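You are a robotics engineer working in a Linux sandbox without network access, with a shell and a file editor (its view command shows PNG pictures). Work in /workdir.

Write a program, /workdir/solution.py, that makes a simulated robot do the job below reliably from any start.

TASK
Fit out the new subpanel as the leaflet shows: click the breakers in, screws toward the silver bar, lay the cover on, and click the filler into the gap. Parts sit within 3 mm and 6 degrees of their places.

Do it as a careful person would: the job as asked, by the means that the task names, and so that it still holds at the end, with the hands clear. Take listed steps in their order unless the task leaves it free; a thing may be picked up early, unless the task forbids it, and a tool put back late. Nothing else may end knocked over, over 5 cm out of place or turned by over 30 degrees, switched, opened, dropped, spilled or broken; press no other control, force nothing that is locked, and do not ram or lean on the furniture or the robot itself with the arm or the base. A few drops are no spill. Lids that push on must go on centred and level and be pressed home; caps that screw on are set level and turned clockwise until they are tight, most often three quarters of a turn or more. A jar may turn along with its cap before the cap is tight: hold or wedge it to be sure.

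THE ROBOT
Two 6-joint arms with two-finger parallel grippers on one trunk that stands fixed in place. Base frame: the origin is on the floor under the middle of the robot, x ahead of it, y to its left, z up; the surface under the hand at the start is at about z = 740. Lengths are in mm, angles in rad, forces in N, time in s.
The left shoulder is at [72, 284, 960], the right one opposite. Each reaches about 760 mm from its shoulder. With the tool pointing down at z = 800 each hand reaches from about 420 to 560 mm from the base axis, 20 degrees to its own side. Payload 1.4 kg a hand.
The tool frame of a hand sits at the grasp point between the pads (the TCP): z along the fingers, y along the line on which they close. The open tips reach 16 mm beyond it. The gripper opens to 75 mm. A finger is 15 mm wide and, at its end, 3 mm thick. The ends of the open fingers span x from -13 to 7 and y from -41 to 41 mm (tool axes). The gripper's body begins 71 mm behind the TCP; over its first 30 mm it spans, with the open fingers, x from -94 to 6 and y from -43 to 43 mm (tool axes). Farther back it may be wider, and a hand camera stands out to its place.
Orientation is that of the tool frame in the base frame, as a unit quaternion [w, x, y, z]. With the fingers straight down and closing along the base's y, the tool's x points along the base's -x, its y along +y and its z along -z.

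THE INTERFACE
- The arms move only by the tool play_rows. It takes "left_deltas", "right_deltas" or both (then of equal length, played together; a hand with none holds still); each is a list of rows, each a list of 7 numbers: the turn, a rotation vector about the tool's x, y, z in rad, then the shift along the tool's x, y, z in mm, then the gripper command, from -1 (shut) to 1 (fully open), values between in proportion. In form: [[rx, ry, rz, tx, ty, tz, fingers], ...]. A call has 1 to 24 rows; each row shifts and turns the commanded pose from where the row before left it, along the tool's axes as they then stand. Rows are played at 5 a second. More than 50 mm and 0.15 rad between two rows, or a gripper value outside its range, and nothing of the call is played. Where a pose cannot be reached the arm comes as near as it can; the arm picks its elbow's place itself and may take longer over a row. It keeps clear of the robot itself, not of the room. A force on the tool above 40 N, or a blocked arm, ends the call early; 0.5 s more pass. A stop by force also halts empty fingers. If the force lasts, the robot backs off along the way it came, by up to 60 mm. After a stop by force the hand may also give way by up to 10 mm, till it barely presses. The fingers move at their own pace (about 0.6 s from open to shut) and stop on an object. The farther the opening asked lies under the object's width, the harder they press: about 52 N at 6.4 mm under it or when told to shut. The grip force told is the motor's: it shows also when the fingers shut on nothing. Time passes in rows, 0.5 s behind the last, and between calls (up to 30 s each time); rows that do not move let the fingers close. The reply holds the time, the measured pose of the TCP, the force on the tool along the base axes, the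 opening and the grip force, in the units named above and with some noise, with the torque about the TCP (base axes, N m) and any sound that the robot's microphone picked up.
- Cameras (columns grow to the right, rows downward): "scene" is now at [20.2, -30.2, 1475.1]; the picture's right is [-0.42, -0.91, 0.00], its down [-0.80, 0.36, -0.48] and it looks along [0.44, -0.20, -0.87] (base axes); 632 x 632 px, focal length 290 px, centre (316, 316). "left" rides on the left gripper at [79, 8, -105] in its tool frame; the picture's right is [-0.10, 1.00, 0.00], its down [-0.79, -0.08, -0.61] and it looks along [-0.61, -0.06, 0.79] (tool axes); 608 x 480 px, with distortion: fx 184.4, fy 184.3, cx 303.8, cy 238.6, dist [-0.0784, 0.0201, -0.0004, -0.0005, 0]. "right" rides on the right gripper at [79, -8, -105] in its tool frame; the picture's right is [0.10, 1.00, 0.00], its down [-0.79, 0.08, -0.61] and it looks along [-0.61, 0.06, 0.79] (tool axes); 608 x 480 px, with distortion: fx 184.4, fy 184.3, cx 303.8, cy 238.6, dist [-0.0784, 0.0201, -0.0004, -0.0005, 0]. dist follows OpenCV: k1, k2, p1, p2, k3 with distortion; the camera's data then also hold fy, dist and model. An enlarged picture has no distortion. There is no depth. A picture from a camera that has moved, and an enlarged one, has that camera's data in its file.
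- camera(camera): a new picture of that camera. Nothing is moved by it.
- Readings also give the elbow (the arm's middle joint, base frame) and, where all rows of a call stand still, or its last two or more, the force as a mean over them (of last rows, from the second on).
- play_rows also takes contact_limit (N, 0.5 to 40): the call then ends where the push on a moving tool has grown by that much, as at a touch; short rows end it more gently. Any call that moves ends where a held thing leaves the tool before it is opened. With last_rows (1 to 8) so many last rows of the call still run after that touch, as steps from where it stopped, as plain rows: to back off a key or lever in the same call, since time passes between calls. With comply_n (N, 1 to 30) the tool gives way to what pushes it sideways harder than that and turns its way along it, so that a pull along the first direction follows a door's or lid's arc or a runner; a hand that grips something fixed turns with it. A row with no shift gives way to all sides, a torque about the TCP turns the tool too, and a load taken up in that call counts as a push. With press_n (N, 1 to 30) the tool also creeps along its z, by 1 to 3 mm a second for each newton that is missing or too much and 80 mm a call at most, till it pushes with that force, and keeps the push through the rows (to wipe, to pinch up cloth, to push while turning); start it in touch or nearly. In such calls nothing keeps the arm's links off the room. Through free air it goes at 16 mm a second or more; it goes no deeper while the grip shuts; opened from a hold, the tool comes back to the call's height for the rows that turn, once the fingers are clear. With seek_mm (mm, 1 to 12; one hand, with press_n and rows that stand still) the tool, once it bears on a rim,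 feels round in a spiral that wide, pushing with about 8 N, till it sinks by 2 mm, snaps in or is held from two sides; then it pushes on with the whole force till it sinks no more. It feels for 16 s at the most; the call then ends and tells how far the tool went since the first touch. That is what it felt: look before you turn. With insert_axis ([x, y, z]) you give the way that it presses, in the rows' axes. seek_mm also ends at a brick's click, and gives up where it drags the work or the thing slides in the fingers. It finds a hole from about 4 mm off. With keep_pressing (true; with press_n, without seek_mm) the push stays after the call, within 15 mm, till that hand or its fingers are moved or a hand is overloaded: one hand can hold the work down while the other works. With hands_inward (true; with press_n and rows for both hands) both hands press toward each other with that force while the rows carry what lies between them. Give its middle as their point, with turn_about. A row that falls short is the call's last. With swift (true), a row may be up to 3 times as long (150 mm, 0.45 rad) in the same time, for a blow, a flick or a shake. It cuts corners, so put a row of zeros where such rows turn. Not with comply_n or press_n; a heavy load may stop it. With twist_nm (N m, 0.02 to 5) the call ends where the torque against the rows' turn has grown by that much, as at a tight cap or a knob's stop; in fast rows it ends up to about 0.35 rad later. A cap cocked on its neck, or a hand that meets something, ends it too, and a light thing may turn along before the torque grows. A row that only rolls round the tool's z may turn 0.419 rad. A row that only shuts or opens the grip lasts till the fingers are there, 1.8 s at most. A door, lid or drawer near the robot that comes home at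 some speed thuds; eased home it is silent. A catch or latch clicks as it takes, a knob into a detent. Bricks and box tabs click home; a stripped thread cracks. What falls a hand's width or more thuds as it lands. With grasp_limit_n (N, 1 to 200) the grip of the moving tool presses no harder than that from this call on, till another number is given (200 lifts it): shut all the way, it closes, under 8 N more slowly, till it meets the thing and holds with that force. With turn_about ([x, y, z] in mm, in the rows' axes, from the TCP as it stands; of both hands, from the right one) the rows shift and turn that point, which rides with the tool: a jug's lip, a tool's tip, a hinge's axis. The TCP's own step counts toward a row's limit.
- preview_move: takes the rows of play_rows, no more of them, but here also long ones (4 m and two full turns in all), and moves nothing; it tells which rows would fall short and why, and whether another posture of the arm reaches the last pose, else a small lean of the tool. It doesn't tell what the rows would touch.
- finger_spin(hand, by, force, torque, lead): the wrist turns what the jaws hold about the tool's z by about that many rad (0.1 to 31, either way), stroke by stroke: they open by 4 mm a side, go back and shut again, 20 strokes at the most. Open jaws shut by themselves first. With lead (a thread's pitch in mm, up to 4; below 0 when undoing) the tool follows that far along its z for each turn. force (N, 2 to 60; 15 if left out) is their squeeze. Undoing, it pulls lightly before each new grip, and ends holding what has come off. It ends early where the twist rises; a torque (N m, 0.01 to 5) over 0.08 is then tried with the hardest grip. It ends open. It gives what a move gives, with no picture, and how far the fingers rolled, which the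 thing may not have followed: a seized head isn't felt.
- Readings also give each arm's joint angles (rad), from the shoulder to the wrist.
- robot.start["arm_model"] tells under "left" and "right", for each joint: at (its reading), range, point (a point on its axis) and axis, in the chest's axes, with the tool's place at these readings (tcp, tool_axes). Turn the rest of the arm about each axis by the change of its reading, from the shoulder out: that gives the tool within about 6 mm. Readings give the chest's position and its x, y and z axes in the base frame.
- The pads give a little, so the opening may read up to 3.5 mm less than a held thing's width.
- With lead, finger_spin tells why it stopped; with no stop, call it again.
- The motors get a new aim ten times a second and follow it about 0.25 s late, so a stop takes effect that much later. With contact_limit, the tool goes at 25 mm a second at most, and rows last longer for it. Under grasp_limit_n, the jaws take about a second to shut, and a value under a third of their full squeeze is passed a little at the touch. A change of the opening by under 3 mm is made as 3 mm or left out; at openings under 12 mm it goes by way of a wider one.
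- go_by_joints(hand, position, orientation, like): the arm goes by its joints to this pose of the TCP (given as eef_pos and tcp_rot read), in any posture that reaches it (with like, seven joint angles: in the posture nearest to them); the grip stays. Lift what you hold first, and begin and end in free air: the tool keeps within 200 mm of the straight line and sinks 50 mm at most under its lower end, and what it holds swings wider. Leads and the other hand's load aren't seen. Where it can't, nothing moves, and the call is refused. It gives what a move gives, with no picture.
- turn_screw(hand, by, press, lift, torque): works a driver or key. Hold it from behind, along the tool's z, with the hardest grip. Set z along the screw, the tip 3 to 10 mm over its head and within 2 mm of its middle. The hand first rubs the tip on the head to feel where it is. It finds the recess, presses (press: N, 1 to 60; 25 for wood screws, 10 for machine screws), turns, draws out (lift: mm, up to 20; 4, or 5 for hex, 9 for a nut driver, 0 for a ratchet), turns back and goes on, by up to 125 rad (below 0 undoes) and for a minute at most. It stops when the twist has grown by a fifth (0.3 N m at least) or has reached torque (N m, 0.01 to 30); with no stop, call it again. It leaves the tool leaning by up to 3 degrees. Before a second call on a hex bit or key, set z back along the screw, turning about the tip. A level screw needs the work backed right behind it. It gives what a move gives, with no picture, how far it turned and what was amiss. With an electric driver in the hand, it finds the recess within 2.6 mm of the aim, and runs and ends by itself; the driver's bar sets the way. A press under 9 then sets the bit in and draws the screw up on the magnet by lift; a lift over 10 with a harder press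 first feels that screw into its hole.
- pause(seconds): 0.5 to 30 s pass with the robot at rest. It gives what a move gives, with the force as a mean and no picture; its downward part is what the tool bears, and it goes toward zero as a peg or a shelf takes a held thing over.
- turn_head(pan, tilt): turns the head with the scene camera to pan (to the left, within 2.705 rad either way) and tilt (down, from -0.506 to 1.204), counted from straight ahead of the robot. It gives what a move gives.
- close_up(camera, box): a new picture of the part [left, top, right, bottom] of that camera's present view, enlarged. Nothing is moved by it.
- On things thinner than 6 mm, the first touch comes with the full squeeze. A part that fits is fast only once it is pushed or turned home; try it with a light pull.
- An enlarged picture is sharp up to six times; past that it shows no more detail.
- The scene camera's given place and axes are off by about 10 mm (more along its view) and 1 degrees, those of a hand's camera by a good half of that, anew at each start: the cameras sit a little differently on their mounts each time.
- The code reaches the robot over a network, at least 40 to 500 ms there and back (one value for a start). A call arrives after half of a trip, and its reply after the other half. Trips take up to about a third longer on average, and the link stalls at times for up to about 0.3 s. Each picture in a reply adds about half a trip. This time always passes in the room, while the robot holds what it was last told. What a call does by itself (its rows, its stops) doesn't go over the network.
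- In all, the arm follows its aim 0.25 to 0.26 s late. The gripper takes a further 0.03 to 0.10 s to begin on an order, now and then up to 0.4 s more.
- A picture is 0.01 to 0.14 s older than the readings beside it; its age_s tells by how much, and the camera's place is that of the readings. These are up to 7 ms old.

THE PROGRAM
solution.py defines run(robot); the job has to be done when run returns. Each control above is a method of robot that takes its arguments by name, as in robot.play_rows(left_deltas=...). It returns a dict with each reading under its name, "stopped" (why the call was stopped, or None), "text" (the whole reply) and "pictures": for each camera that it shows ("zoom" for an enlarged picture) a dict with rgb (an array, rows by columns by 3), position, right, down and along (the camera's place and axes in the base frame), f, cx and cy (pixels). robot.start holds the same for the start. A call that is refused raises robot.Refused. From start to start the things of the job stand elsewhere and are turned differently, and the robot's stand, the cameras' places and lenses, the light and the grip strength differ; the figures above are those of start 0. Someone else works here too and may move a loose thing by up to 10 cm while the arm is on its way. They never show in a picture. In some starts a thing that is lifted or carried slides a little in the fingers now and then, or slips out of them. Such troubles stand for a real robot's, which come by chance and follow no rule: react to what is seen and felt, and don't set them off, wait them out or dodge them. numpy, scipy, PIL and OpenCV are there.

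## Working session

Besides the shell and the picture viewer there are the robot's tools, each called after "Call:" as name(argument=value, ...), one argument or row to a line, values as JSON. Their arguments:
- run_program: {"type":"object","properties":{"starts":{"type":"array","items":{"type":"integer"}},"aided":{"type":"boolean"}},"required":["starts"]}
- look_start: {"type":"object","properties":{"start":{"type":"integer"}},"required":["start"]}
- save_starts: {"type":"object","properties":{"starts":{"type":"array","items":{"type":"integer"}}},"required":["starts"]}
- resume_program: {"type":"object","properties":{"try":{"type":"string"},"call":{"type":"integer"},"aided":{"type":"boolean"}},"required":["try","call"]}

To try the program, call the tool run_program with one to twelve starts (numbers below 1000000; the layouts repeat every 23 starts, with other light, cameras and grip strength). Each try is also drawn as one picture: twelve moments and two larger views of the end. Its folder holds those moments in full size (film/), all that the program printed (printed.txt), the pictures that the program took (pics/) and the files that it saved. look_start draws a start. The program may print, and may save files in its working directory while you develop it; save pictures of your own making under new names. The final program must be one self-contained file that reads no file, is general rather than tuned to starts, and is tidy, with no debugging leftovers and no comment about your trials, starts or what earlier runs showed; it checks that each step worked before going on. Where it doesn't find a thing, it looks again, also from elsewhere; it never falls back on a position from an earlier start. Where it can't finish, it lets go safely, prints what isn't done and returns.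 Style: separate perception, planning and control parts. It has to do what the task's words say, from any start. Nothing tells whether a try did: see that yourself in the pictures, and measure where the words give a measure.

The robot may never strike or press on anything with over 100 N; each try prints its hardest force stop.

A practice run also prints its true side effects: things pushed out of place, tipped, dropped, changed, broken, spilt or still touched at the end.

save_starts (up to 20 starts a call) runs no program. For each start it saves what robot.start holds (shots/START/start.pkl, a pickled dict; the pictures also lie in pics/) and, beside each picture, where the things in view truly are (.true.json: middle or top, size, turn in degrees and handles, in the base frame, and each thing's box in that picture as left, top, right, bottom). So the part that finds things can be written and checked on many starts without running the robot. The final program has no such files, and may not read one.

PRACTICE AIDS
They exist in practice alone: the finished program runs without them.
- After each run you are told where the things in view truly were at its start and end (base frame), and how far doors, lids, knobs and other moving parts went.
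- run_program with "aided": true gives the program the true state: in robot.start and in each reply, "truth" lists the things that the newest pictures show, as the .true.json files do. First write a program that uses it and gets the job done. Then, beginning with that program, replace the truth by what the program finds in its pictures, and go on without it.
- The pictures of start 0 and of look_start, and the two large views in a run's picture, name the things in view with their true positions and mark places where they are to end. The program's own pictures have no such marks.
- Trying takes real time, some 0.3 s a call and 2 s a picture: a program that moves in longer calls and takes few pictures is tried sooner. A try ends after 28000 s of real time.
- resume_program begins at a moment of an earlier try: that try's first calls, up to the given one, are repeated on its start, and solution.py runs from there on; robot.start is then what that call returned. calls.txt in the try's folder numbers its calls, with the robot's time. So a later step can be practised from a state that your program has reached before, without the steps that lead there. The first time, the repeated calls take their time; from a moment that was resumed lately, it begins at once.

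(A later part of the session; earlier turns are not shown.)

```bash
cd /workdir; cat tmp/dev.py; echo -------; cat tmp/p.py; echo ------; cat mk.sh; cat m.py; ls runs | head -60; cat tmp/maps.py | head -30
```

```text
import pickle,time,os
np.set_printoptions(precision=2,suppress=True,linewidth=200)
DOWN=np.diag([-1.,1,-1]); _N=[0]
def note(tag,view,shape,fit,solids,text=''):
    _N[0]+=1
    print(f'#{_N[0]} {tag} {text} score {fit.score:.2f} sup {fit.support:.0f}')
    im=(255*(view.rgb/255.)**.7).astype(np.uint8).copy()
    for p in Edges(view,shape,fit.T,3,solids).pixels: cv2.circle(im,tuple(np.round(p*16).astype(int)),12,(0,255,0),-1,cv2.LINE_AA,4)
    cv2.putText(im,f'#{_N[0]} {tag} {fit.score:.2f}',(5,18),0,.6,(255,0,0),2)
    cv2.imwrite(f'n{_N[0]:03d}.jpg',im[:,:,::-1])
def truth_pose(t): return pose(rot_z(t['yaw']),[t['centre'][0],t['centre'][1],740])
def nose_grasp(half,phi,flip):
    R_=rot_y(phi)@DOWN@rot_z(180*flip)
    x=-np.sin(np.radians(phi))*4
    G=pose(R_,np.array([x,0,70.])-R_@[3,0,TIP-3])
    body=Block(sym(half),sym(38),(0,52)); sp=hand_spheres(42)
    for _ in range(4): G=raised(G,1.2-(body.depth(apply(G,sp[:,:3]))-sp[:,3]).min())
    return G
def lying(xy,heading,side,half):
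    R=rot_z(heading)@rot_y(90)@rot_z(0 if side>0 else 180)
    return pose(R,np.array([xy[0],xy[1],740+half])-R@[0,0,37.5])
class X:
    def __init__(s,robot):
        s.L=Link(robot); s.B=Belief(); s.A={h:Arm(s.L,s.B,h) for h in('left','right')}; s.things=[]; s.E=Eyes(s.B,s.things); s.rng=np.random.default_rng(0)
        tr=s.L.call('camera',camera='scene')['truth']
        for t in tr:
            n=t['name']
            if n=='new subpanel': th=s.panel=Thing(s.B,'panel',panel_shape(),truth_pose(t))
            elif 'cover' in n: th=s.cover=Thing(s.B,'cover',cover_shape(),truth_pose(t))
            elif 'filler' in n: th=s.filler=Thing(s.B,'filler',filler_shape(),truth_pose(t))
            else:
                half=25.2 if 'double' in n else 12.6
                th=Thing(s.B,n.split()[0],breaker_shape(half),lying(t['centre'],0,1,half) if t['tilt']>45 else truth_pose(t)); th.half=half
            th.put(th.T,1,1); s.things.append(th)
        for a in s.A.values(): print('mount',calibrate_mount(a),(a.mount-a.mount_told)[:3,3])
    def near(s,xy): return min(s.things,key=lambda t:np.linalg.norm(t.middle[:2]-xy))
    def obst(s,*but): return Obstacles([b.moved(t.T) for t in s.things if t not in but for b in t.shape.blocks]+[Block((760,1000),(-600,-50),(740,1020)),Block((-200,160),sym(420),(0,900))])
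    def go(s,a,T):
        q,re,tu,_=a.solve(T[None])
        if re[0]<0 or tu[0]<0: print('UNREACH',re,tu)
        sp=hand_spheres(a.opening)
        if a.load is not None: f=filled(a.load.shape); sp=np.concatenate([sp,np.column_stack([apply(a.hold,f[:,:3]),f[:,3]])])
        p=find_path(a,s.obst(a.load),sp,T,s.rng)
        if p is None: raise Exception('no path')
        r=a.follow(p)
        if r['stopped']: raise Exception(r['stopped'])
        a.settle(T)
    def say(s,a,r,tag=''):
        snd=[l for l in r['text'].split('\n') if not l.startswith(('left','right','chest','head','time'))]
        print(tag,'pos',a.pose()[:3,3].round(1),'F',a.read('force'),'gap',a.read('finger_gap'),(r['stopped'] or '')[:18],[l[:150] for l in snd if 'stopped in' not in l])
    def heading(s,a,th):
        v=s.E.shoot(a,th.middle[None],75); em=EdgeMaps(v,3); sol=s.E.screens(a,v,th); out=[]
        for side in (1,-1):
            c=em.best_shifts(th.shape,[lying(th.middle,h,side,th.half) for h in range(0,360,6)],40,sol,EZ)
            out+=[fit_shape(v,th.shape,T,freedom((8,8,3),(1,1,5)),(8,4,3),sol) for _,T in c[:2]]
        f=max(out,key=lambda f:f.score); z=f.T[:3,2]; side=-np.sign(f.T[2,0]); print('heading scores',[round(f.score,2) for f in out])
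        th.put(lying(th.middle,np.degrees(np.arctan2(z[1],z[0])),side,th.half),2,3); return s.E.look(a,th,v)
    def view_pose(s,a,p,h=130,tilt=10,back=30):
        d=p-a.kin.base; az=np.degrees(np.arctan2(d[1],d[0]))
        for b in range(back,400,10):
            T=pose(rot_z(az)@rot_y(-tilt)@DOWN,np.r_[p[:2],740+h]-rot_z(az)@[b,0,0])
            if a.solve(T[None])[1][0]>8: return T
    def calib(s,a):
        for p in ([-60,0,0],[60,-60,0]):
            s.go(a,s.view_pose(a,s.panel.middle+p,200,0,60)); s.E.look(a,s.panel)
    def pick(s,a,th,g,**kw):
        a.opening=g.opening; s.go(a,backed(th.T@g.T,BACK_OFF)); s.E.look(a,th)
        T=backed(th.T@g.T,16); a.follow([T]); a.settle(T); s.E.look(a,th)
        T=th.T@g.T; r=a.follow([T],step=8); a.settle(T); s.say(a,r,'at grasp'); print((inv(T)@a.pose())[:3,3])
        r=a.set_opening(0,**kw); r=a.still(2); s.say(a,r,'shut'); a.load=th; a.hold=inv(g.T)
        r=a.follow([raised(a.pose(),25)],step=10); s.say(a,r,'lifted'); s.E.look_in_hand(a)
    def put(s,a,P,g):
        th=a.load; s.go(a,raised(P@inv(a.hold),25)); s.E.look_in_hand(a); T=P@inv(a.hold)
        a.follow([raised(T,8)]); a.settle(raised(T,8))
        r=a.follow([raised(T,-10)],step=2,contact_limit=11); s.say(a,r,'down'); print('height',a.pose()[2,3]-T[2,3])
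        r=a.set_opening(g.opening); s.say(a,r,'open'); Q=a.pose()@a.hold; a.load=None
        th.put(shifted(P,np.r_[Q[:2,3]-P[:2,3],0]),4,3)
        a.follow([backed(a.pose(),BACK_OFF)],step=12); s.E.look(a,th)
def desc(g): 
    d=g.T[:3,2]; return ('N%+.0f'%np.degrees(np.arctan2(-d[0],-d[2])) if g.width<45 else 'H')+'/%d'%g.area
-------
def run(robot):
    x=X(robot); a=x.A['right']; l=x.A['left']; E=x.E; pan=x.panel
    x.go(l,pose(rot_z(30)@DOWN,[300,450,950])); x.calib(a)
    mine=sorted([t for t in x.things if t.kind in('fifteen','twenty') and t.middle[1]<-300],key=lambda t:-np.linalg.norm(t.middle[:2]-[60,-300]))
    for th in mine:
        x.go(a,x.view_pose(a,th.middle,130,10,40)); x.heading(a,th)
    th=mine[-2]
    spots=[(u,v) for u in range(285,561,45) for v in range(-650,-300,45)]
    Ro=Router([a],th.shape,breaker_grasps(th.shape),True,spots)
    seat=lambda: pan.T@pose(None,[slot_x(4),15,16.5])
    while True:
        obs=x.obst(th); c,st=Ro.route(Ro.costs_at(th.T,obs),Ro.costs_at(seat(),obs,80),obs)
        print('%.2f'%c,[(desc(g),None if p is None else (apply(p,th.shape.middle)[:2].round().tolist(),'up' if p[2,2]>.9 else 'lie')) for (_,g),p in st])
        (_,g),P=st[0]; x.pick(a,th,g)
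        if P is None: break
        x.put(a,P,g)
        assert a.read('finger_gap')>5
    tool=lambda h,dx=0,dy=0,yaw=0: seat()@pose(rot_z(yaw),[dx,dy,h])@inv(a.hold)
    x.go(a,tool(80))
    for h in (45,20):
        v=E.look(a,pan); E.look_in_hand(a); a.follow([tool(h)]); a.settle(tool(h))
    for dx,dy,yaw in ((1.5,0,0),(-2.5,0,0),(4,0,0),(-7,0,0),(0,2,0),(0,-3.5,0),(0,5,0),(0,0,5)):
        a.follow([tool(18,dx,dy,yaw)]); E.look(a,pan); a.settle(tool(18,dx,dy,yaw),.4,.3); r0=(inv(seat())@a.pose()@a.hold)[:3,3]
        r=a.follow([tool(-3,dx,dy,yaw)],step=2,contact_limit=10); E.look(a,pan); E.look_in_hand(a)
        x.say(a,r,'TEST %s %s -> %s'%((dx,dy,yaw),r0,(inv(seat())@a.pose()@a.hold)[:3,3]))
        a.follow([raised(a.pose(),18)],step=5)
    a.settle(tool(18)); a.follow([tool(1)],step=3)
    down=(a.pose()[:3,:3].T@-EZ).tolist()
    for n in (6,10,14,18,24,30):
        r=a.still(4,press_n=n,insert_axis=down); x.say(a,r,'TEST press %d %s'%(n,(inv(seat())@a.pose()@a.hold)[:3,3]))
        if 'heard' in r['text']: break
    E.look(a,pan); E.look_in_hand(a)
    for h in (0,1,2,3,4):
        a.follow([tool(h)]); r=a.still(3); x.say(a,r,'TEST pull %d %s'%(h,(inv(seat())@a.pose()@a.hold)[:3,3]))
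    a.follow([tool(0)])
    a.set_opening(g.opening); a.load=None; th.put(seat(),1,1); a.follow([backed(a.pose(),50)],step=12); E.look(a,th)
    x.go(a,pose(rot_z(-40)@DOWN,[300,-500,950]))
    a=l; cov=x.cover
    for back in (220,200): x.go(a,x.view_pose(a,cov.middle,150,35,back)); E.look(a,cov)
    u=unit((cov.middle-a.kin.base)*[1,1,0]); az=np.degrees(np.arctan2(u[1],u[0])); R=rot_z(az)@rot_y(-40)@DOWN
    p=cov.middle-u*80; p[2]=749.5; T=pose(R,p-R@[3,0,TIP]); a.set_opening(0); x.go(a,raised(T,20)); E.look(a,cov)
    where=lambda: [(t['centre'],t['yaw']) for t in x.L.call('camera',camera='left')['truth'] if 'cover' in t['name']]
    a.follow([raised(T,3)]); a.settle(raised(T,3))
    for k in range(3):
        a.follow([raised(a.pose(),-4)],step=2); r=a.still(3); x.say(a,r,'TEST touch cover %.1f'%(a.pose()[2,3]-T[2,3]))
        r=a.follow([shifted(a.pose(),-u*30)],step=4); x.say(a,r,'TEST drag %s'%where())
    a.follow([raised(a.pose(),40)])
------
#!/bin/bash
cd /workdir; cat src/a_geom.py src/b_kin.py src/c_track.py src/d_parts.py src/e_hand.py src/f_belief.py src/i_plan.py src/j_route.py src/g_robot.py "$@" > solution.py; python -m py_compile solution.py
import sys,glob
from PIL import Image
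run=glob.glob(f'/workdir/runs/{sys.argv[1]}*')[0]; cols=int(sys.argv[2]); W=int(sys.argv[3]); ids=[]
for a in sys.argv[4:]:
    if '-' in a: x,y=a.split('-'); ids+=range(int(x),int(y)+1)
    else: ids.append(int(a))
ims=[Image.open(f'{run}/n{i:03d}.jpg') for i in ids]; H=int(W*480/608)
M=Image.new('RGB',(W*min(cols,len(ims)),H*((len(ims)+cols-1)//cols)))
for k,i in enumerate(ims): M.paste(i.resize((W,H),Image.LANCZOS),((k%cols)*W,(k//cols)*H))
M.save('/workdir/tmp/a.png')
002_start1
003_start7
004_start0
004_start11
004_start3
004_start4
004_start5
004_start8
005_start8
006_start7
007_start5
007_start8
008_start7
008_start8
009_start8
010_start8
011_start8
012_start8
013_start10
014_start10
015_start10
016_start5
017_start0
017_start1
017_start10
017_start11
017_start2
017_start3
017_start4
017_start5
017_start6
017_start7
017_start8
017_start9
exec(open('/workdir/tmp/lib.py').read())
ims=[]
def alltruth(n):
    out={}
    for f in sorted(glob.glob(f'/workdir/shots/{n}/pics/*.true.json')):
        d=json.load(open(f)); L=d if isinstance(d,list) else d.get('things',d)
        for t in L: out[(t['name'],tuple(t['centre']))]=t
    return list(out.values())
if __name__=='__main__':
  for n in range(12):
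    im=np.full((420,640,3),255,np.uint8); S=.42
    P=lambda x,y:(int(280-(y)*S),int(410-x*S))
    for c in ((60,300),(60,-300)):
        for r in (600,700): cv2.circle(im,P(*c),int(r*S),(200,200,255),1)
    for t in alltruth(n):
        sx,sy=t['size'][:2]
        if t['tilt']>45: sx=75
        R=rot_z(t['yaw'])[:2,:2]; c=np.array(t['centre'][:2])
        col={'twenty':(255,0,0),'fifteen':(0,0,255),'ground':(200,150,0),'double':(0,160,0),'filler':(200,0,200)}.get(t['name'].split()[0],(0,0,0))
        if t['tilt']>45: cv2.circle(im,P(*c),int(42*S),col,2)
        else:
            pts=np.array([P(*(c+R@[a*sx/2,b*sy/2])) for a,b in((1,1),(1,-1),(-1,-1),(-1,1))]); cv2.polylines(im,[pts],True,col,2)
            if sx>200: cv2.line(im,P(*(c+R@[-100,-70])),P(*(c+R@[100,-70])),(150,150,0),3); cv2.circle(im,P(*(c+R@[-114,15])),4,(0,160,0),-1)
    cv2.putText(im,str(n),(5,25),0,1,(0,0,0),2); ims.append(im)
    print(n,len(alltruth(n)),[(t['name'][:6],t['centre'][:2],t['yaw']) for t in alltruth(n) if 'panel' in t['name'] or 'filler' in t['name']])
  tile(ims,'/workdir/tmp/a.png',3)
```

View /workdir/start0/pics/000_scene.png

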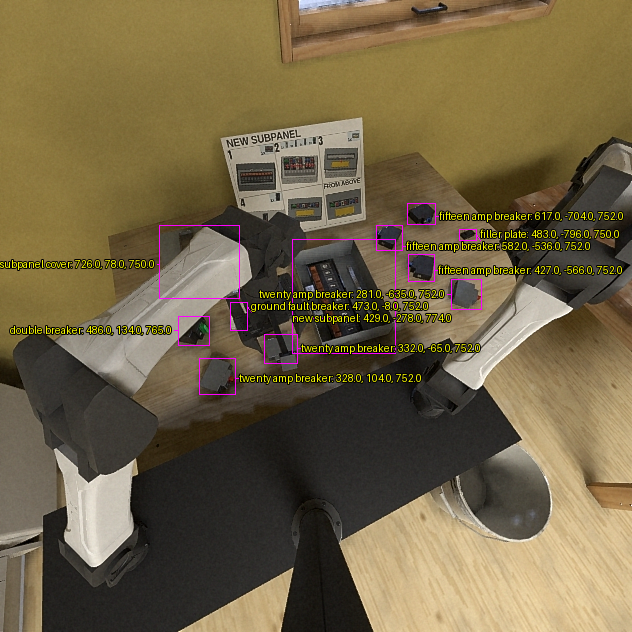

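```bash
cd /workdir; export OMP_NUM_THREADS=1 OPENBLAS_NUM_THREADS=1; (timeout 560 python tmp/off.py 0 1 2 3 4 > tmp/off_a.txt 2>&1 &) ; timeout 560 python tmp/off.py 6 7 8 10 11 > tmp/off_b.txt 2>&1; sleep 5; cat tmp/off_a.txt tmp/off_b.txt
```

```text
LAYOUT 0 [ 429. -278.] [ 429. -278.] 1s
  1.5 double goal 0.0 total 1.2 rN+45 rN+0 0s
  3 twenty goal 0.3 total 1.8 rN+45 rN+0 1s
  4 fifteen goal 0.3 total 2.1 rN+58 rN+0 1s
  5 ground fault goal 0.3 total 3.4 lH rN+45 rN+0 0s
  6 twenty goal 0.3 total 1.9 rN+58 rN+0 5s
  8 fifteen goal 0.1 total 3.3 rH rN+45 rN-12 4s
   push fifteen right at [  4.  38. -22.] elev 38 [ 617. -704.] -> [ 598. -703.] 0.7s
  9 fifteen goal 0.3 total 4.6 rH rN+45 rN-12 2s
  10 twenty goal 0.4 total 3.4 lH rN+45 rN-12 11s
   push cover left at [-117.    4.   13.] elev 70 [726.  78.] -> [636.  87.] 0.4s
   cover goal 0.6 total 2.2 lN-33 rN+0 0s
   push filler right at [-14.  37.  10.] elev 38 [ 483. -796.] -> [ 473. -768.] 0.1s
   filler goal 0.4 total 1.1 rN-45 0s
LAYOUT 1 [586. -29.] [506. -29.] 2s
  clear ground fault rN+52 [ 270. -343.  778.]
  clear twenty lH [315. 422. 753.]
  clear fifteen lH [ 270. -118.  753.]
   push panel right at [ 7. 87. 59.] elev 70 [586. -29.] -> [505. -18.] 0.1s
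  1.5 double goal 0.0 total 1.4 lH lN+58 0s
  3 twenty goal 0.3 total 2.5 lH lN+58 1s
  4 fifteen goal 0.4 total 2.2 rN+58 rN-24 1s
  5 ground fault goal 0.4 total 0.6 rN-24 0s
  6 twenty goal 0.4 total 2.4 rH lN+45 3s
  8 fifteen goal 0.0 total 1.5 rN+45 lN+24 1s
  9 fifteen goal 0.3 total 2.5 rH lN+66 1s
  10 twenty goal 0.3 total 3.2 lH lN-45 lN+12 4s
   push cover left at [-43.  12.  13.] elev 46 [743. 353.] -> [658. 335.] 0.6s
   push cover left at [-119.   12.   14.] elev 46 [658. 335.] -> [590. 387.] 0.7s
   cover goal 0.8 total 1.8 lN-33 lN+24 1s
   filler goal 0.5 total 1.8 rN-12 lN+45 3s
LAYOUT 2 [ 395. -198.] [ 395. -198.] 2s
  10 twenty goal 0.0 total 1.8 rN+58 rN+0 1s
  9 fifteen goal 0.3 total 1.7 rN+45 rN+0 0s
  8 fifteen goal 0.3 total 1.7 rN+58 rN+0 1s
  6 twenty goal 0.0 total 1.4 rN+45 rN+0 1s
  5 ground fault goal 0.3 total 1.9 lN+45 rN+12 0s
  4 fifteen goal 0.3 total 3.4 rH rN+45 rN+0 1s
  3 twenty goal 0.3 total 3.2 lH rN+45 rN+0 3s
  1.5 double goal 0.1 total 1.2 lN+45 rN+12 1s
   push cover left at [-9. 24. 13.] elev 46 [684. 155.] -> [594. 152.] 0.4s
   cover goal 0.6 total 2.1 lN+33 rN+0 0s
   filler goal 0.4 total 0.5 rN+0 0s
LAYOUT 3 [591. -60.] [471. -60.] 2s
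   push panel right at [ -1. -86.  58.] elev 85 [591. -60.] -> [477. -53.] 0.1s
  10 twenty goal 0.0 total 2.3 lH rN+58 3s
  9 fifteen goal 0.3 total 1.8 rN+45 rN+12 2s
  8 fifteen goal 0.3 total 1.8 rN+45 rN+12 4s
  6 twenty goal 0.2 total 2.6 lN+66 rN+24 3s
  5 ground fault goal 0.4 total 3.5 lH rN+45 rN+24 2s
  4 fifteen goal 0.5 total 3.8 rH rN+45 lN-52 1s
  3 twenty goal 0.4 total 3.6 rH rN+45 lN-58 2s
  1.5 double goal 0.0 total 1.0 lN+45 lN-35 0s
   push cover left at [117.  19.  14.] elev 46 [789. 340.] -> [709. 380.] 0.5s
   push cover left at [-19.  24.  14.] elev 46 [709. 380.] -> [630. 340.] 0.4s
   cover goal 0.8 total 3.0 lN+33 lN-33 1s
   filler goal 0.5 total 0.6 rN-12 0s
LAYOUT 4 [553. -74.] [413. -74.] 2s
  clear twenty lH [270. 241. 753.]
  clear twenty rN+58 [ 540. -344.  777.]
  clear twenty lN+52 [315. 331. 778.]
   push panel right at [ -4. -88.  58.] elev 85 [553. -74.] -> [423. -68.] 0.1s
  10 twenty goal 0.0 total 0.0 rN+24 3s
  9 fifteen goal 0.3 total 2.7 rN+66 rN+0 2s
  8 fifteen goal 0.3 total 3.2 rH rN+45 rN+0 5s
  6 twenty goal 0.0 total 1.0 lN-35 2s
  5 ground fault goal 0.3 total 0.8 lN-24 0s
  4 fifteen goal 0.3 total 3.5 rH rN+45 rN+12 5s
  3 twenty goal 0.3 total 3.4 lH rN+45 rN+12 4s
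  1.5 double goal 0.0 total 1.2 lN+45 lN-35 0s
   push cover left at [117.   5.  13.] elev 70 [735. 283.] -> [645. 274.] 0.3s
   cover goal 0.7 total 2.5 lN+33 lN-33 0s
   filler goal 0.5 total 1.8 rN+45 rN+0 0s
LAYOUT 6 [578. -34.] [418. -34.] 2s
  clear ground fault rN+45 [ 495. -504.  777.]
  clear fifteen rH [ 360. -324.  753.]
   push panel right at [ -0. -86.  58.] elev 85 [578. -34.] -> [448. -38.] 0.2s
   push panel right at [ -4. -88.  58.] elev 85 [448. -38.] -> [416. -39.] 0.1s
  10 twenty goal 0.0 total 0.5 rN+66 1s
  9 fifteen goal 0.3 total 3.2 rH rN+45 rN+0 2s
  8 fifteen goal 0.3 total 3.2 rH rN+45 rN+0 2s
  6 twenty goal 0.1 total 2.4 lN+66 rN+0 1s
  5 ground fault goal 0.3 total 0.4 rN+12 0s
  4 fifteen goal 0.3 total 3.6 rH rN+45 rN+12 6s
  3 twenty goal 0.4 total 3.5 lH lN+45 lN-58 1s
  1.5 double goal 0.0 total 1.7 lN+66 lN+0 0s
   push cover left at [-65.  18.  13.] elev 46 [782. 345.] -> [698. 346.] 1.1s
   push cover left at [ 8. 22. 13.] elev 46 [698. 346.] -> [609. 352.] 0.4s
   cover goal 0.7 total 1.0 lN-33 2s
   filler goal 0.5 total 0.9 rN-35 0s
LAYOUT 7 [ 543. -116.] [ 543. -116.] 2s
  10 twenty goal 0.0 total 0.6 rN-58 0s
  9 fifteen goal 0.4 total 3.5 rH rN+45 rN-58 1s
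  8 fifteen goal 0.4 total 3.5 rH rN+45 rN-58 3s
  6 twenty goal 0.0 total 1.9 lN+52 rN-35 2s
  5 ground fault goal 0.4 total 3.3 lH rN+45 rN-24 1s
   push fifteen right at [  4. -39.  88.] elev 46 [ 681. -438.] -> [ 633. -447.] 0.3s
   push fifteen right at [-2. -3. 93.] elev 56 [ 633. -447.] -> [ 584. -447.] 0.1s
  4 fifteen goal 0.4 total 3.4 rH rN+45 rN-24 3s
  3 twenty goal 0.4 total 2.2 lN+58 rN-58 1s
  1.5 double goal 0.0 total 1.0 lN+45 rN-58 0s
   push cover left at [-15.  22.  14.] elev 56 [681. 338.] -> [593. 321.] 0.5s
   cover goal 0.7 total 2.2 lN-12 rN-33 1s
   filler goal 0.5 total 1.8 rN+0 rN+45 0s
LAYOUT 8 [ 370. -201.] [ 370. -201.] 2s
  1.5 double goal 0.0 total 2.3 lN+90 lN+58 rN+0 0s
  3 twenty goal 0.3 total 3.3 lH rN+45 rN+0 1s
  4 fifteen goal 0.3 total 1.7 rN-45 rN+0 0s
  5 ground fault goal 0.3 total 3.2 lH lN+45 rN+0 7s
  6 twenty goal 0.3 total 3.2 rH rN+45 rN+0 3s
  8 fifteen goal 0.0 total 2.9 rH rN+45 rN+0 7s
  9 fifteen goal 0.3 total 3.2 rH rN+45 rN+0 8s
   push twenty right at [  4. -51.  11.] elev 56 [ 602. -258.] -> [ 569. -241.] 0.1s
   NO PUSH twenty
  FAIL 10 0.3138351921147632
   push cover left at [118.  12.  13.] elev 46 [737. 116.] -> [672. 176.] 0.3s
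   push cover left at [-10.  25.  13.] elev 46 [672. 176.] -> [585. 157.] 0.3s
   cover goal 0.6 total 2.0 lN+24 rN+0 1s
   filler goal 0.4 total 2.1 rN+45 rN+24 0s
LAYOUT 10 [ 422. -249.] [ 422. -249.] 1s
  1.5 double goal 0.0 total 1.5 lN+45 rN+0 0s
  3 twenty goal 0.3 total 1.9 rN+45 rN+0 1s
  4 fifteen goal 0.3 total 1.9 rN+45 rN+0 1s
  5 ground fault goal 0.3 total 1.9 lN+45 rN-12 0s
  6 twenty goal 0.3 total 1.9 lN+58 rN+0 1s
  8 fifteen goal 0.1 total 3.1 rH rN+45 rN+0 2s
  9 fifteen goal 0.3 total 3.3 rH rN+45 rN-12 4s
  10 twenty goal 0.3 total 3.4 rH rN+45 rN-12 7s
   push cover left at [ 3. 20. 14.] elev 46 [725. 192.] -> [636. 203.] 0.5s
   push cover left at [ 3. 25. 13.] elev 70 [636. 203.] -> [546. 213.] 0.3s
   cover goal 0.6 total 1.6 lN-12 rN+0 1s
   filler goal 0.4 total 0.7 rN+12 0s
LAYOUT 11 [ 492. -245.] [ 492. -245.] 1s
  10 twenty goal 0.0 total 2.3 rH rN+58 0s
  9 fifteen goal 0.3 total 2.3 rN+66 rN+0 1s
  8 fifteen goal 0.3 total 3.2 rH rN+45 rN+0 2s
  6 twenty goal 0.0 total 2.9 rH rN+45 rN+0 4s
  5 ground fault goal 0.3 total 2.5 lN+66 rN+12 1s
  4 fifteen goal 0.3 total 4.6 rH rN+45 rN+12 4s
  3 twenty goal 0.4 total 3.6 rH rN+45 rN+24 7s
  1.5 double goal 0.2 total 1.4 lN+58 rN+24 2s
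   push cover left at [-117.   19.   14.] elev 56 [743. 167.] -> [654. 160.] 0.3s
   cover goal 0.7 total 2.4 lN-33 rN+0 0s
   filler goal 0.4 total 1.9 rN-45 rN+24 0s
```

```bash
cd /workdir; head -20 runs/016_start5/calls.txt; ls runs/016_start5 | head; grep -h "TEST\|down\|shut\|lifted\|open" runs/01[3-6]*/printed.txt | cut -c1-260 | head -90
```

```text
1 2.5 s play_rows
2 5.8 s play_rows
3 7.2 s turn_head
4 7.5 s camera
5 8.0 s close_up
6 8.5 s close_up
7 9.0 s close_up
8 9.4 s close_up
9 9.9 s close_up
10 10.4 s close_up
11 10.9 s close_up
12 11.4 s close_up
calls.txt
film
film.png
pics
printed.txt
solution.py
tiles.pkl
shut pos [ 429.6 -471.3  759.7] F [-1.3, 1.8, 2.8] gap 41.2  []
lifted pos [ 427.4 -469.7  783.2] F [2.1, -1.8, -3.1] gap 41.2  []
down pos [ 464.2 -475.8  804.8] F [-3.6, 1.5, 6.3] gap 41.2  []
open pos [ 464.5 -476.1  804.5] F [-1.4, 1.9, 5.2] gap 58.3  []
shut pos [ 470.1 -468.8  809.1] F [2.9, -0.9, 2.3] gap 41.2  []
lifted pos [ 469.1 -467.8  832.5] F [1.2, -0.9, -2.0] gap 41.2  []
TEST (1.5, 0, 0) [ 1.95  0.04 17.61] -> [ 0.18 -0.77 -0.05] pos [ 389.3 -229.3  825.9] F [-2.3, -1.0, 2.6] gap 41.2  []
TEST (-2.5, 0, 0) [-2.68  0.02 17.89] -> [ 0.01 -0.02 -0.27] pos [ 387.9 -228.6  825.6] F [0.9, -0.1, 4.5] gap 41.2  []
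TEST (4, 0, 0) [ 3.81 -0.23 17.83] -> [ 0.4  -0.79 -0.09] pos [ 389.5 -229.9  825.7] F [2.1, 0.6, 5.1] gap 41.2  []
TEST (-7, 0, 0) [-6.33  0.23 17.54] -> [-8.72 -0.48 11.28] pos [ 379.8 -228.1  836.9] F [-3.9, -0.3, -0.4] gap 41.2 stopped in row 7 ( []
TEST (0, 2, 0) [-1.15  1.9  17.11] -> [-0.06  0.21  0.64] pos [ 388.6 -227.8  826.5] F [-0.6, -0.8, 3.5] gap 41.2  []
TEST (0, -3.5, 0) [-1.23 -4.7  17.61] -> [ 0.18 -1.18 -0.31] pos [ 388.4 -230.8  825.5] F [5.0, 0.9, 5.1] gap 41.2  []
TEST (0, 5, 0) [ 0.19  5.05 17.99] -> [-0.22  4.96 10.95] pos [ 388.5 -223.9  836.6] F [-0.6, -0.5, 0.8] gap 41.2 stopped in row 7 ( []
TEST (0, 0, 5) [-0.79  0.15 17.8 ] -> [2.26 1.2  7.54] pos [ 390.  -228.3  833.1] F [1.1, 1.8, 1.7] gap 41.2 stopped in row 9 ( []
TEST press 6 [-0.46  0.08 -0.08] pos [ 388.3 -228.5  825.5] F [0.5, -0.8, 6.4] gap 41.2  []
TEST press 10 [-0.56  0.21 -0.57] pos [ 388.2 -228.5  825. ] F [-0.3, -1.6, 8.5] gap 41.2  []
TEST press 14 [-0.65  0.62 -1.07] pos [ 388.2 -228.4  824.5] F [4.5, -2.1, 14.7] gap 41.2  []
TEST press 18 [-1.08  0.66 -1.53] pos [ 388.  -228.3  824. ] F [1.6, -2.4, 17.2] gap 41.2  []
TEST press 24 [-2.52  0.21 -2.61] pos [ 386.7 -228.6  822.9] F [1.0, -1.4, 23.1] gap 41.2  []
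TEST press 30 [-5.32 -0.86 -4.4 ] pos [ 384.4 -229.2  821.1] F [-0.3, -2.3, 26.9] gap 41.2  []
TEST pull 0 [ 0.01  0.25 -0.4 ] pos [ 388.7 -228.7  825.3] F [1.0, -3.4, 25.0] gap 41.2  []
TEST pull 1 [-0.13  0.27 -0.22] pos [ 388.6 -228.5  825.5] F [3.5, -3.0, 23.5] gap 41.2  []
TEST pull 2 [1.12 0.53 0.45] pos [ 389.3 -228.5  826.1] F [3.9, -3.4, 19.9] gap 41.2  []
TEST pull 3 [1.42 0.44 0.84] pos [ 389.3 -228.6  826.5] F [4.1, -2.0, 17.6] gap 41.2  []
TEST pull 4 [1.57 0.42 1.42] pos [ 389.8 -228.7  827.1] F [-2.4, -2.9, 8.5] gap 41.2  []
TEST touch cover 2.9 pos [640.7 206.  765.8] F [-5.3, -0.3, 7.3] gap 0.0  []
TEST drag [([723.0, 192.0, 750.0], 83.0)] pos [619.6 209.2 767.1] F [4.6, -1.2, 1.5] gap 0.0  []
TEST touch cover 2.7 pos [619.2 209.6 765.6] F [-2.4, -0.2, 7.0] gap 0.0  []
TEST drag [([722.0, 193.0, 750.0], 83.0)] pos [582.  216.  756.8] F [3.4, -1.1, -0.8] gap 0.0  []
TEST touch cover -7.3 pos [581.4 215.8 755.6] F [-1.2, 0.3, 5.4] gap 0.0  []
TEST drag [([722.0, 193.0, 750.0], 83.0)] pos [557.3 219.1 756.5] F [5.4, -1.3, 0.2] gap 0.0  []
down [ 387.1 -228.1  830.6] [-0.1, -0.4, -0.1] [0.01, 0.01, 0.01]  []
down [ 362.1 -224.2  829.8] [-2.3, -0.1, -1.3] [0.02, 0.02, -0.01]  []
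```

```bash
cd /workdir; grep -rh "snap" runs/0*/printed.txt | cut -c1-300 | head -20; grep -rh "stopped in\|left the tool" runs/0*/printed.txt | cut -c1-400 | sort | uniq | head -12; tail -40 runs/015_start10/printed.txt | cut -c1-220
```

```text
h -6.0 rel [-1.24  0.36 -3.36] pos [ 335.93 -188.4   825.67] F [6.5, 0.5, 17.7] gap 41.3 50.1 None ['heard: snap']
push [ 361.  -224.4  826.9] [-0.2, -1.1, 11.4] [0.05, -0.24, 0.01]  ['heard: snap']
STOP stopped in row 1 (right hand): the held thing left the tool; the commanded pose is now the measured one
TEST (-7, 0, 0) [-6.33  0.23 17.54] -> [-8.72 -0.48 11.28] pos [ 379.8 -228.1  836.9] F [-3.9, -0.3, -0.4] gap 41.2 stopped in row 7 ( []
TEST (0, 0, 5) [-0.79  0.15 17.8 ] -> [2.26 1.2  7.54] pos [ 390.  -228.3  833.1] F [1.1, 1.8, 1.7] gap 41.2 stopped in row 9 ( []
TEST (0, 5, 0) [ 0.19  5.05 17.99] -> [-0.22  4.96 10.95] pos [ 388.5 -223.9  836.6] F [-0.6, -0.5, 0.8] gap 41.2 stopped in row 7 ( []
TEST touch cover 17.5 pos [654.9 138.  780.4] F [0.7, -0.2, -0.4] gap 0.0 stopped in row 3 ( []
down pos [ 497.77 -537.11  763.77] F [2.5, -2.2, 0.6] gap 51.4 50.6 stopped in row 6 (right hand): the force on the tool changed by as much as was asked; the commanded pose now lies on the row's line, as far along as the tool got ["stopped in row 6 (right hand): the force on the tool changed by as much as was asked; the commanded pose now lies on the row's line, as far along as the tool got"]
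down pos [ 506.8 -386.7  806.2] F [1.1, -2.7, 0.1] gap 0.0 stopped in row 10  []
down pos [ 511.41 -551.85  812.38] F [-2.2, 1.0, 0.2] gap 41.3 50.0 stopped in row 2 (right hand): the force on the tool changed by as much as was asked; the commanded pose now lies on the row's line, as far along as the tool got ["stopped in row 2 (right hand): the force on the tool changed by as much as was asked; the commanded pose now lies on the row's line, as far along as the tool got"]
[387.4, -227.8, 846.1] [ 0.  0. -1.]
up [ 388.1 -228.   851.3] [0.9, -0.2, -1.9] [0.02, -0.04, 0.01]  []
over [ 361.8 -225.4  853.2] [3.4, -0.1, -1.4] [-0.02, 0.03, -0.01]  []
down [ 362.1 -224.2  829.8] [-2.3, -0.1, -1.3] [0.02, 0.02, -0.01]  []
push [ 361.9 -224.2  828.8] [2.7, 0.1, 2.9] [-0.02, -0.13, -0.02]  []
push [ 361.7 -224.   828.4] [3.2, 0.9, 6.2] [-0.03, -0.07, -0.04]  []
push [ 361.9 -224.2  827.9] [-1.1, -0.7, 7.7] [-0.04, -0.08, -0.02]  []
push [ 361.  -224.4  826.9] [-0.2, -1.1, 11.4] [0.05, -0.24, 0.01]  ['heard: snap']
pull [ 361.1 -224.6  827.2] [-1.0, 0.3, 7.3] [0.03, -0.16, -0.03]  []
pull [ 361.  -224.7  827.5] [-1.7, -0.6, 3.7] [0.05, -0.26, 0.03]  []
pull [ 360.9 -224.7  827.7] [-2.6, -0.5, 0.8] [0.09, -0.15, 0.01]  []
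pull [ 360.6 -224.2  828.3] [-2.5, -0.7, -5.5] [0.03, 0.0, -0.01]  []
pull [ 360.4 -224.   828.8] [-3.5, -1.1, -10.0] [0.11, 0.0, 0.01]  []
pull [ 360.5 -224.3  829.3] [-3.5, -0.9, -13.6] [0.13, 0.02, -0.01]  []
pull [ 360.7 -224.2  830.1] [-2.4, -0.1, -15.5] [0.26, 0.27, -0.05]  []
pull [ 361.3 -223.7  831.7] [-2.3, -1.5, -17.8] [0.27, 0.23, -0.04]  []
pull [ 361.8 -223.8  832.9] [0.3, 0.6, -17.8] [0.24, 0.27, -0.05]  []
pull [ 362.6 -223.8  835.5] [-1.1, 0.6, -17.5] [0.24, 0.26, -0.01]  []
pull [ 363.1 -224.1  836.9] [1.2, -0.6, -18.5] [0.19, 0.28, -0.03]  []
pull [ 363.9 -224.   839.3] [0.7, -0.5, -17.5] [0.27, 0.27, -0.05]  []
pull [ 364.1 -223.9  840.4] [0.6, -0.4, -17.9] [0.26, 0.26, -0.03]  []
pull [ 364.9 -224.   841.9] [0.3, 0.6, -17.4] [0.26, 0.27, -0.07]  []
pull [ 365.3 -223.3  843.9] [0.3, -0.1, -18.5] [0.33, 0.28, -0.03]  []
pull [ 366.4 -223.8  846.1] [0.9, -0.1, -18.2] [0.22, 0.25, -0.02]  []
```

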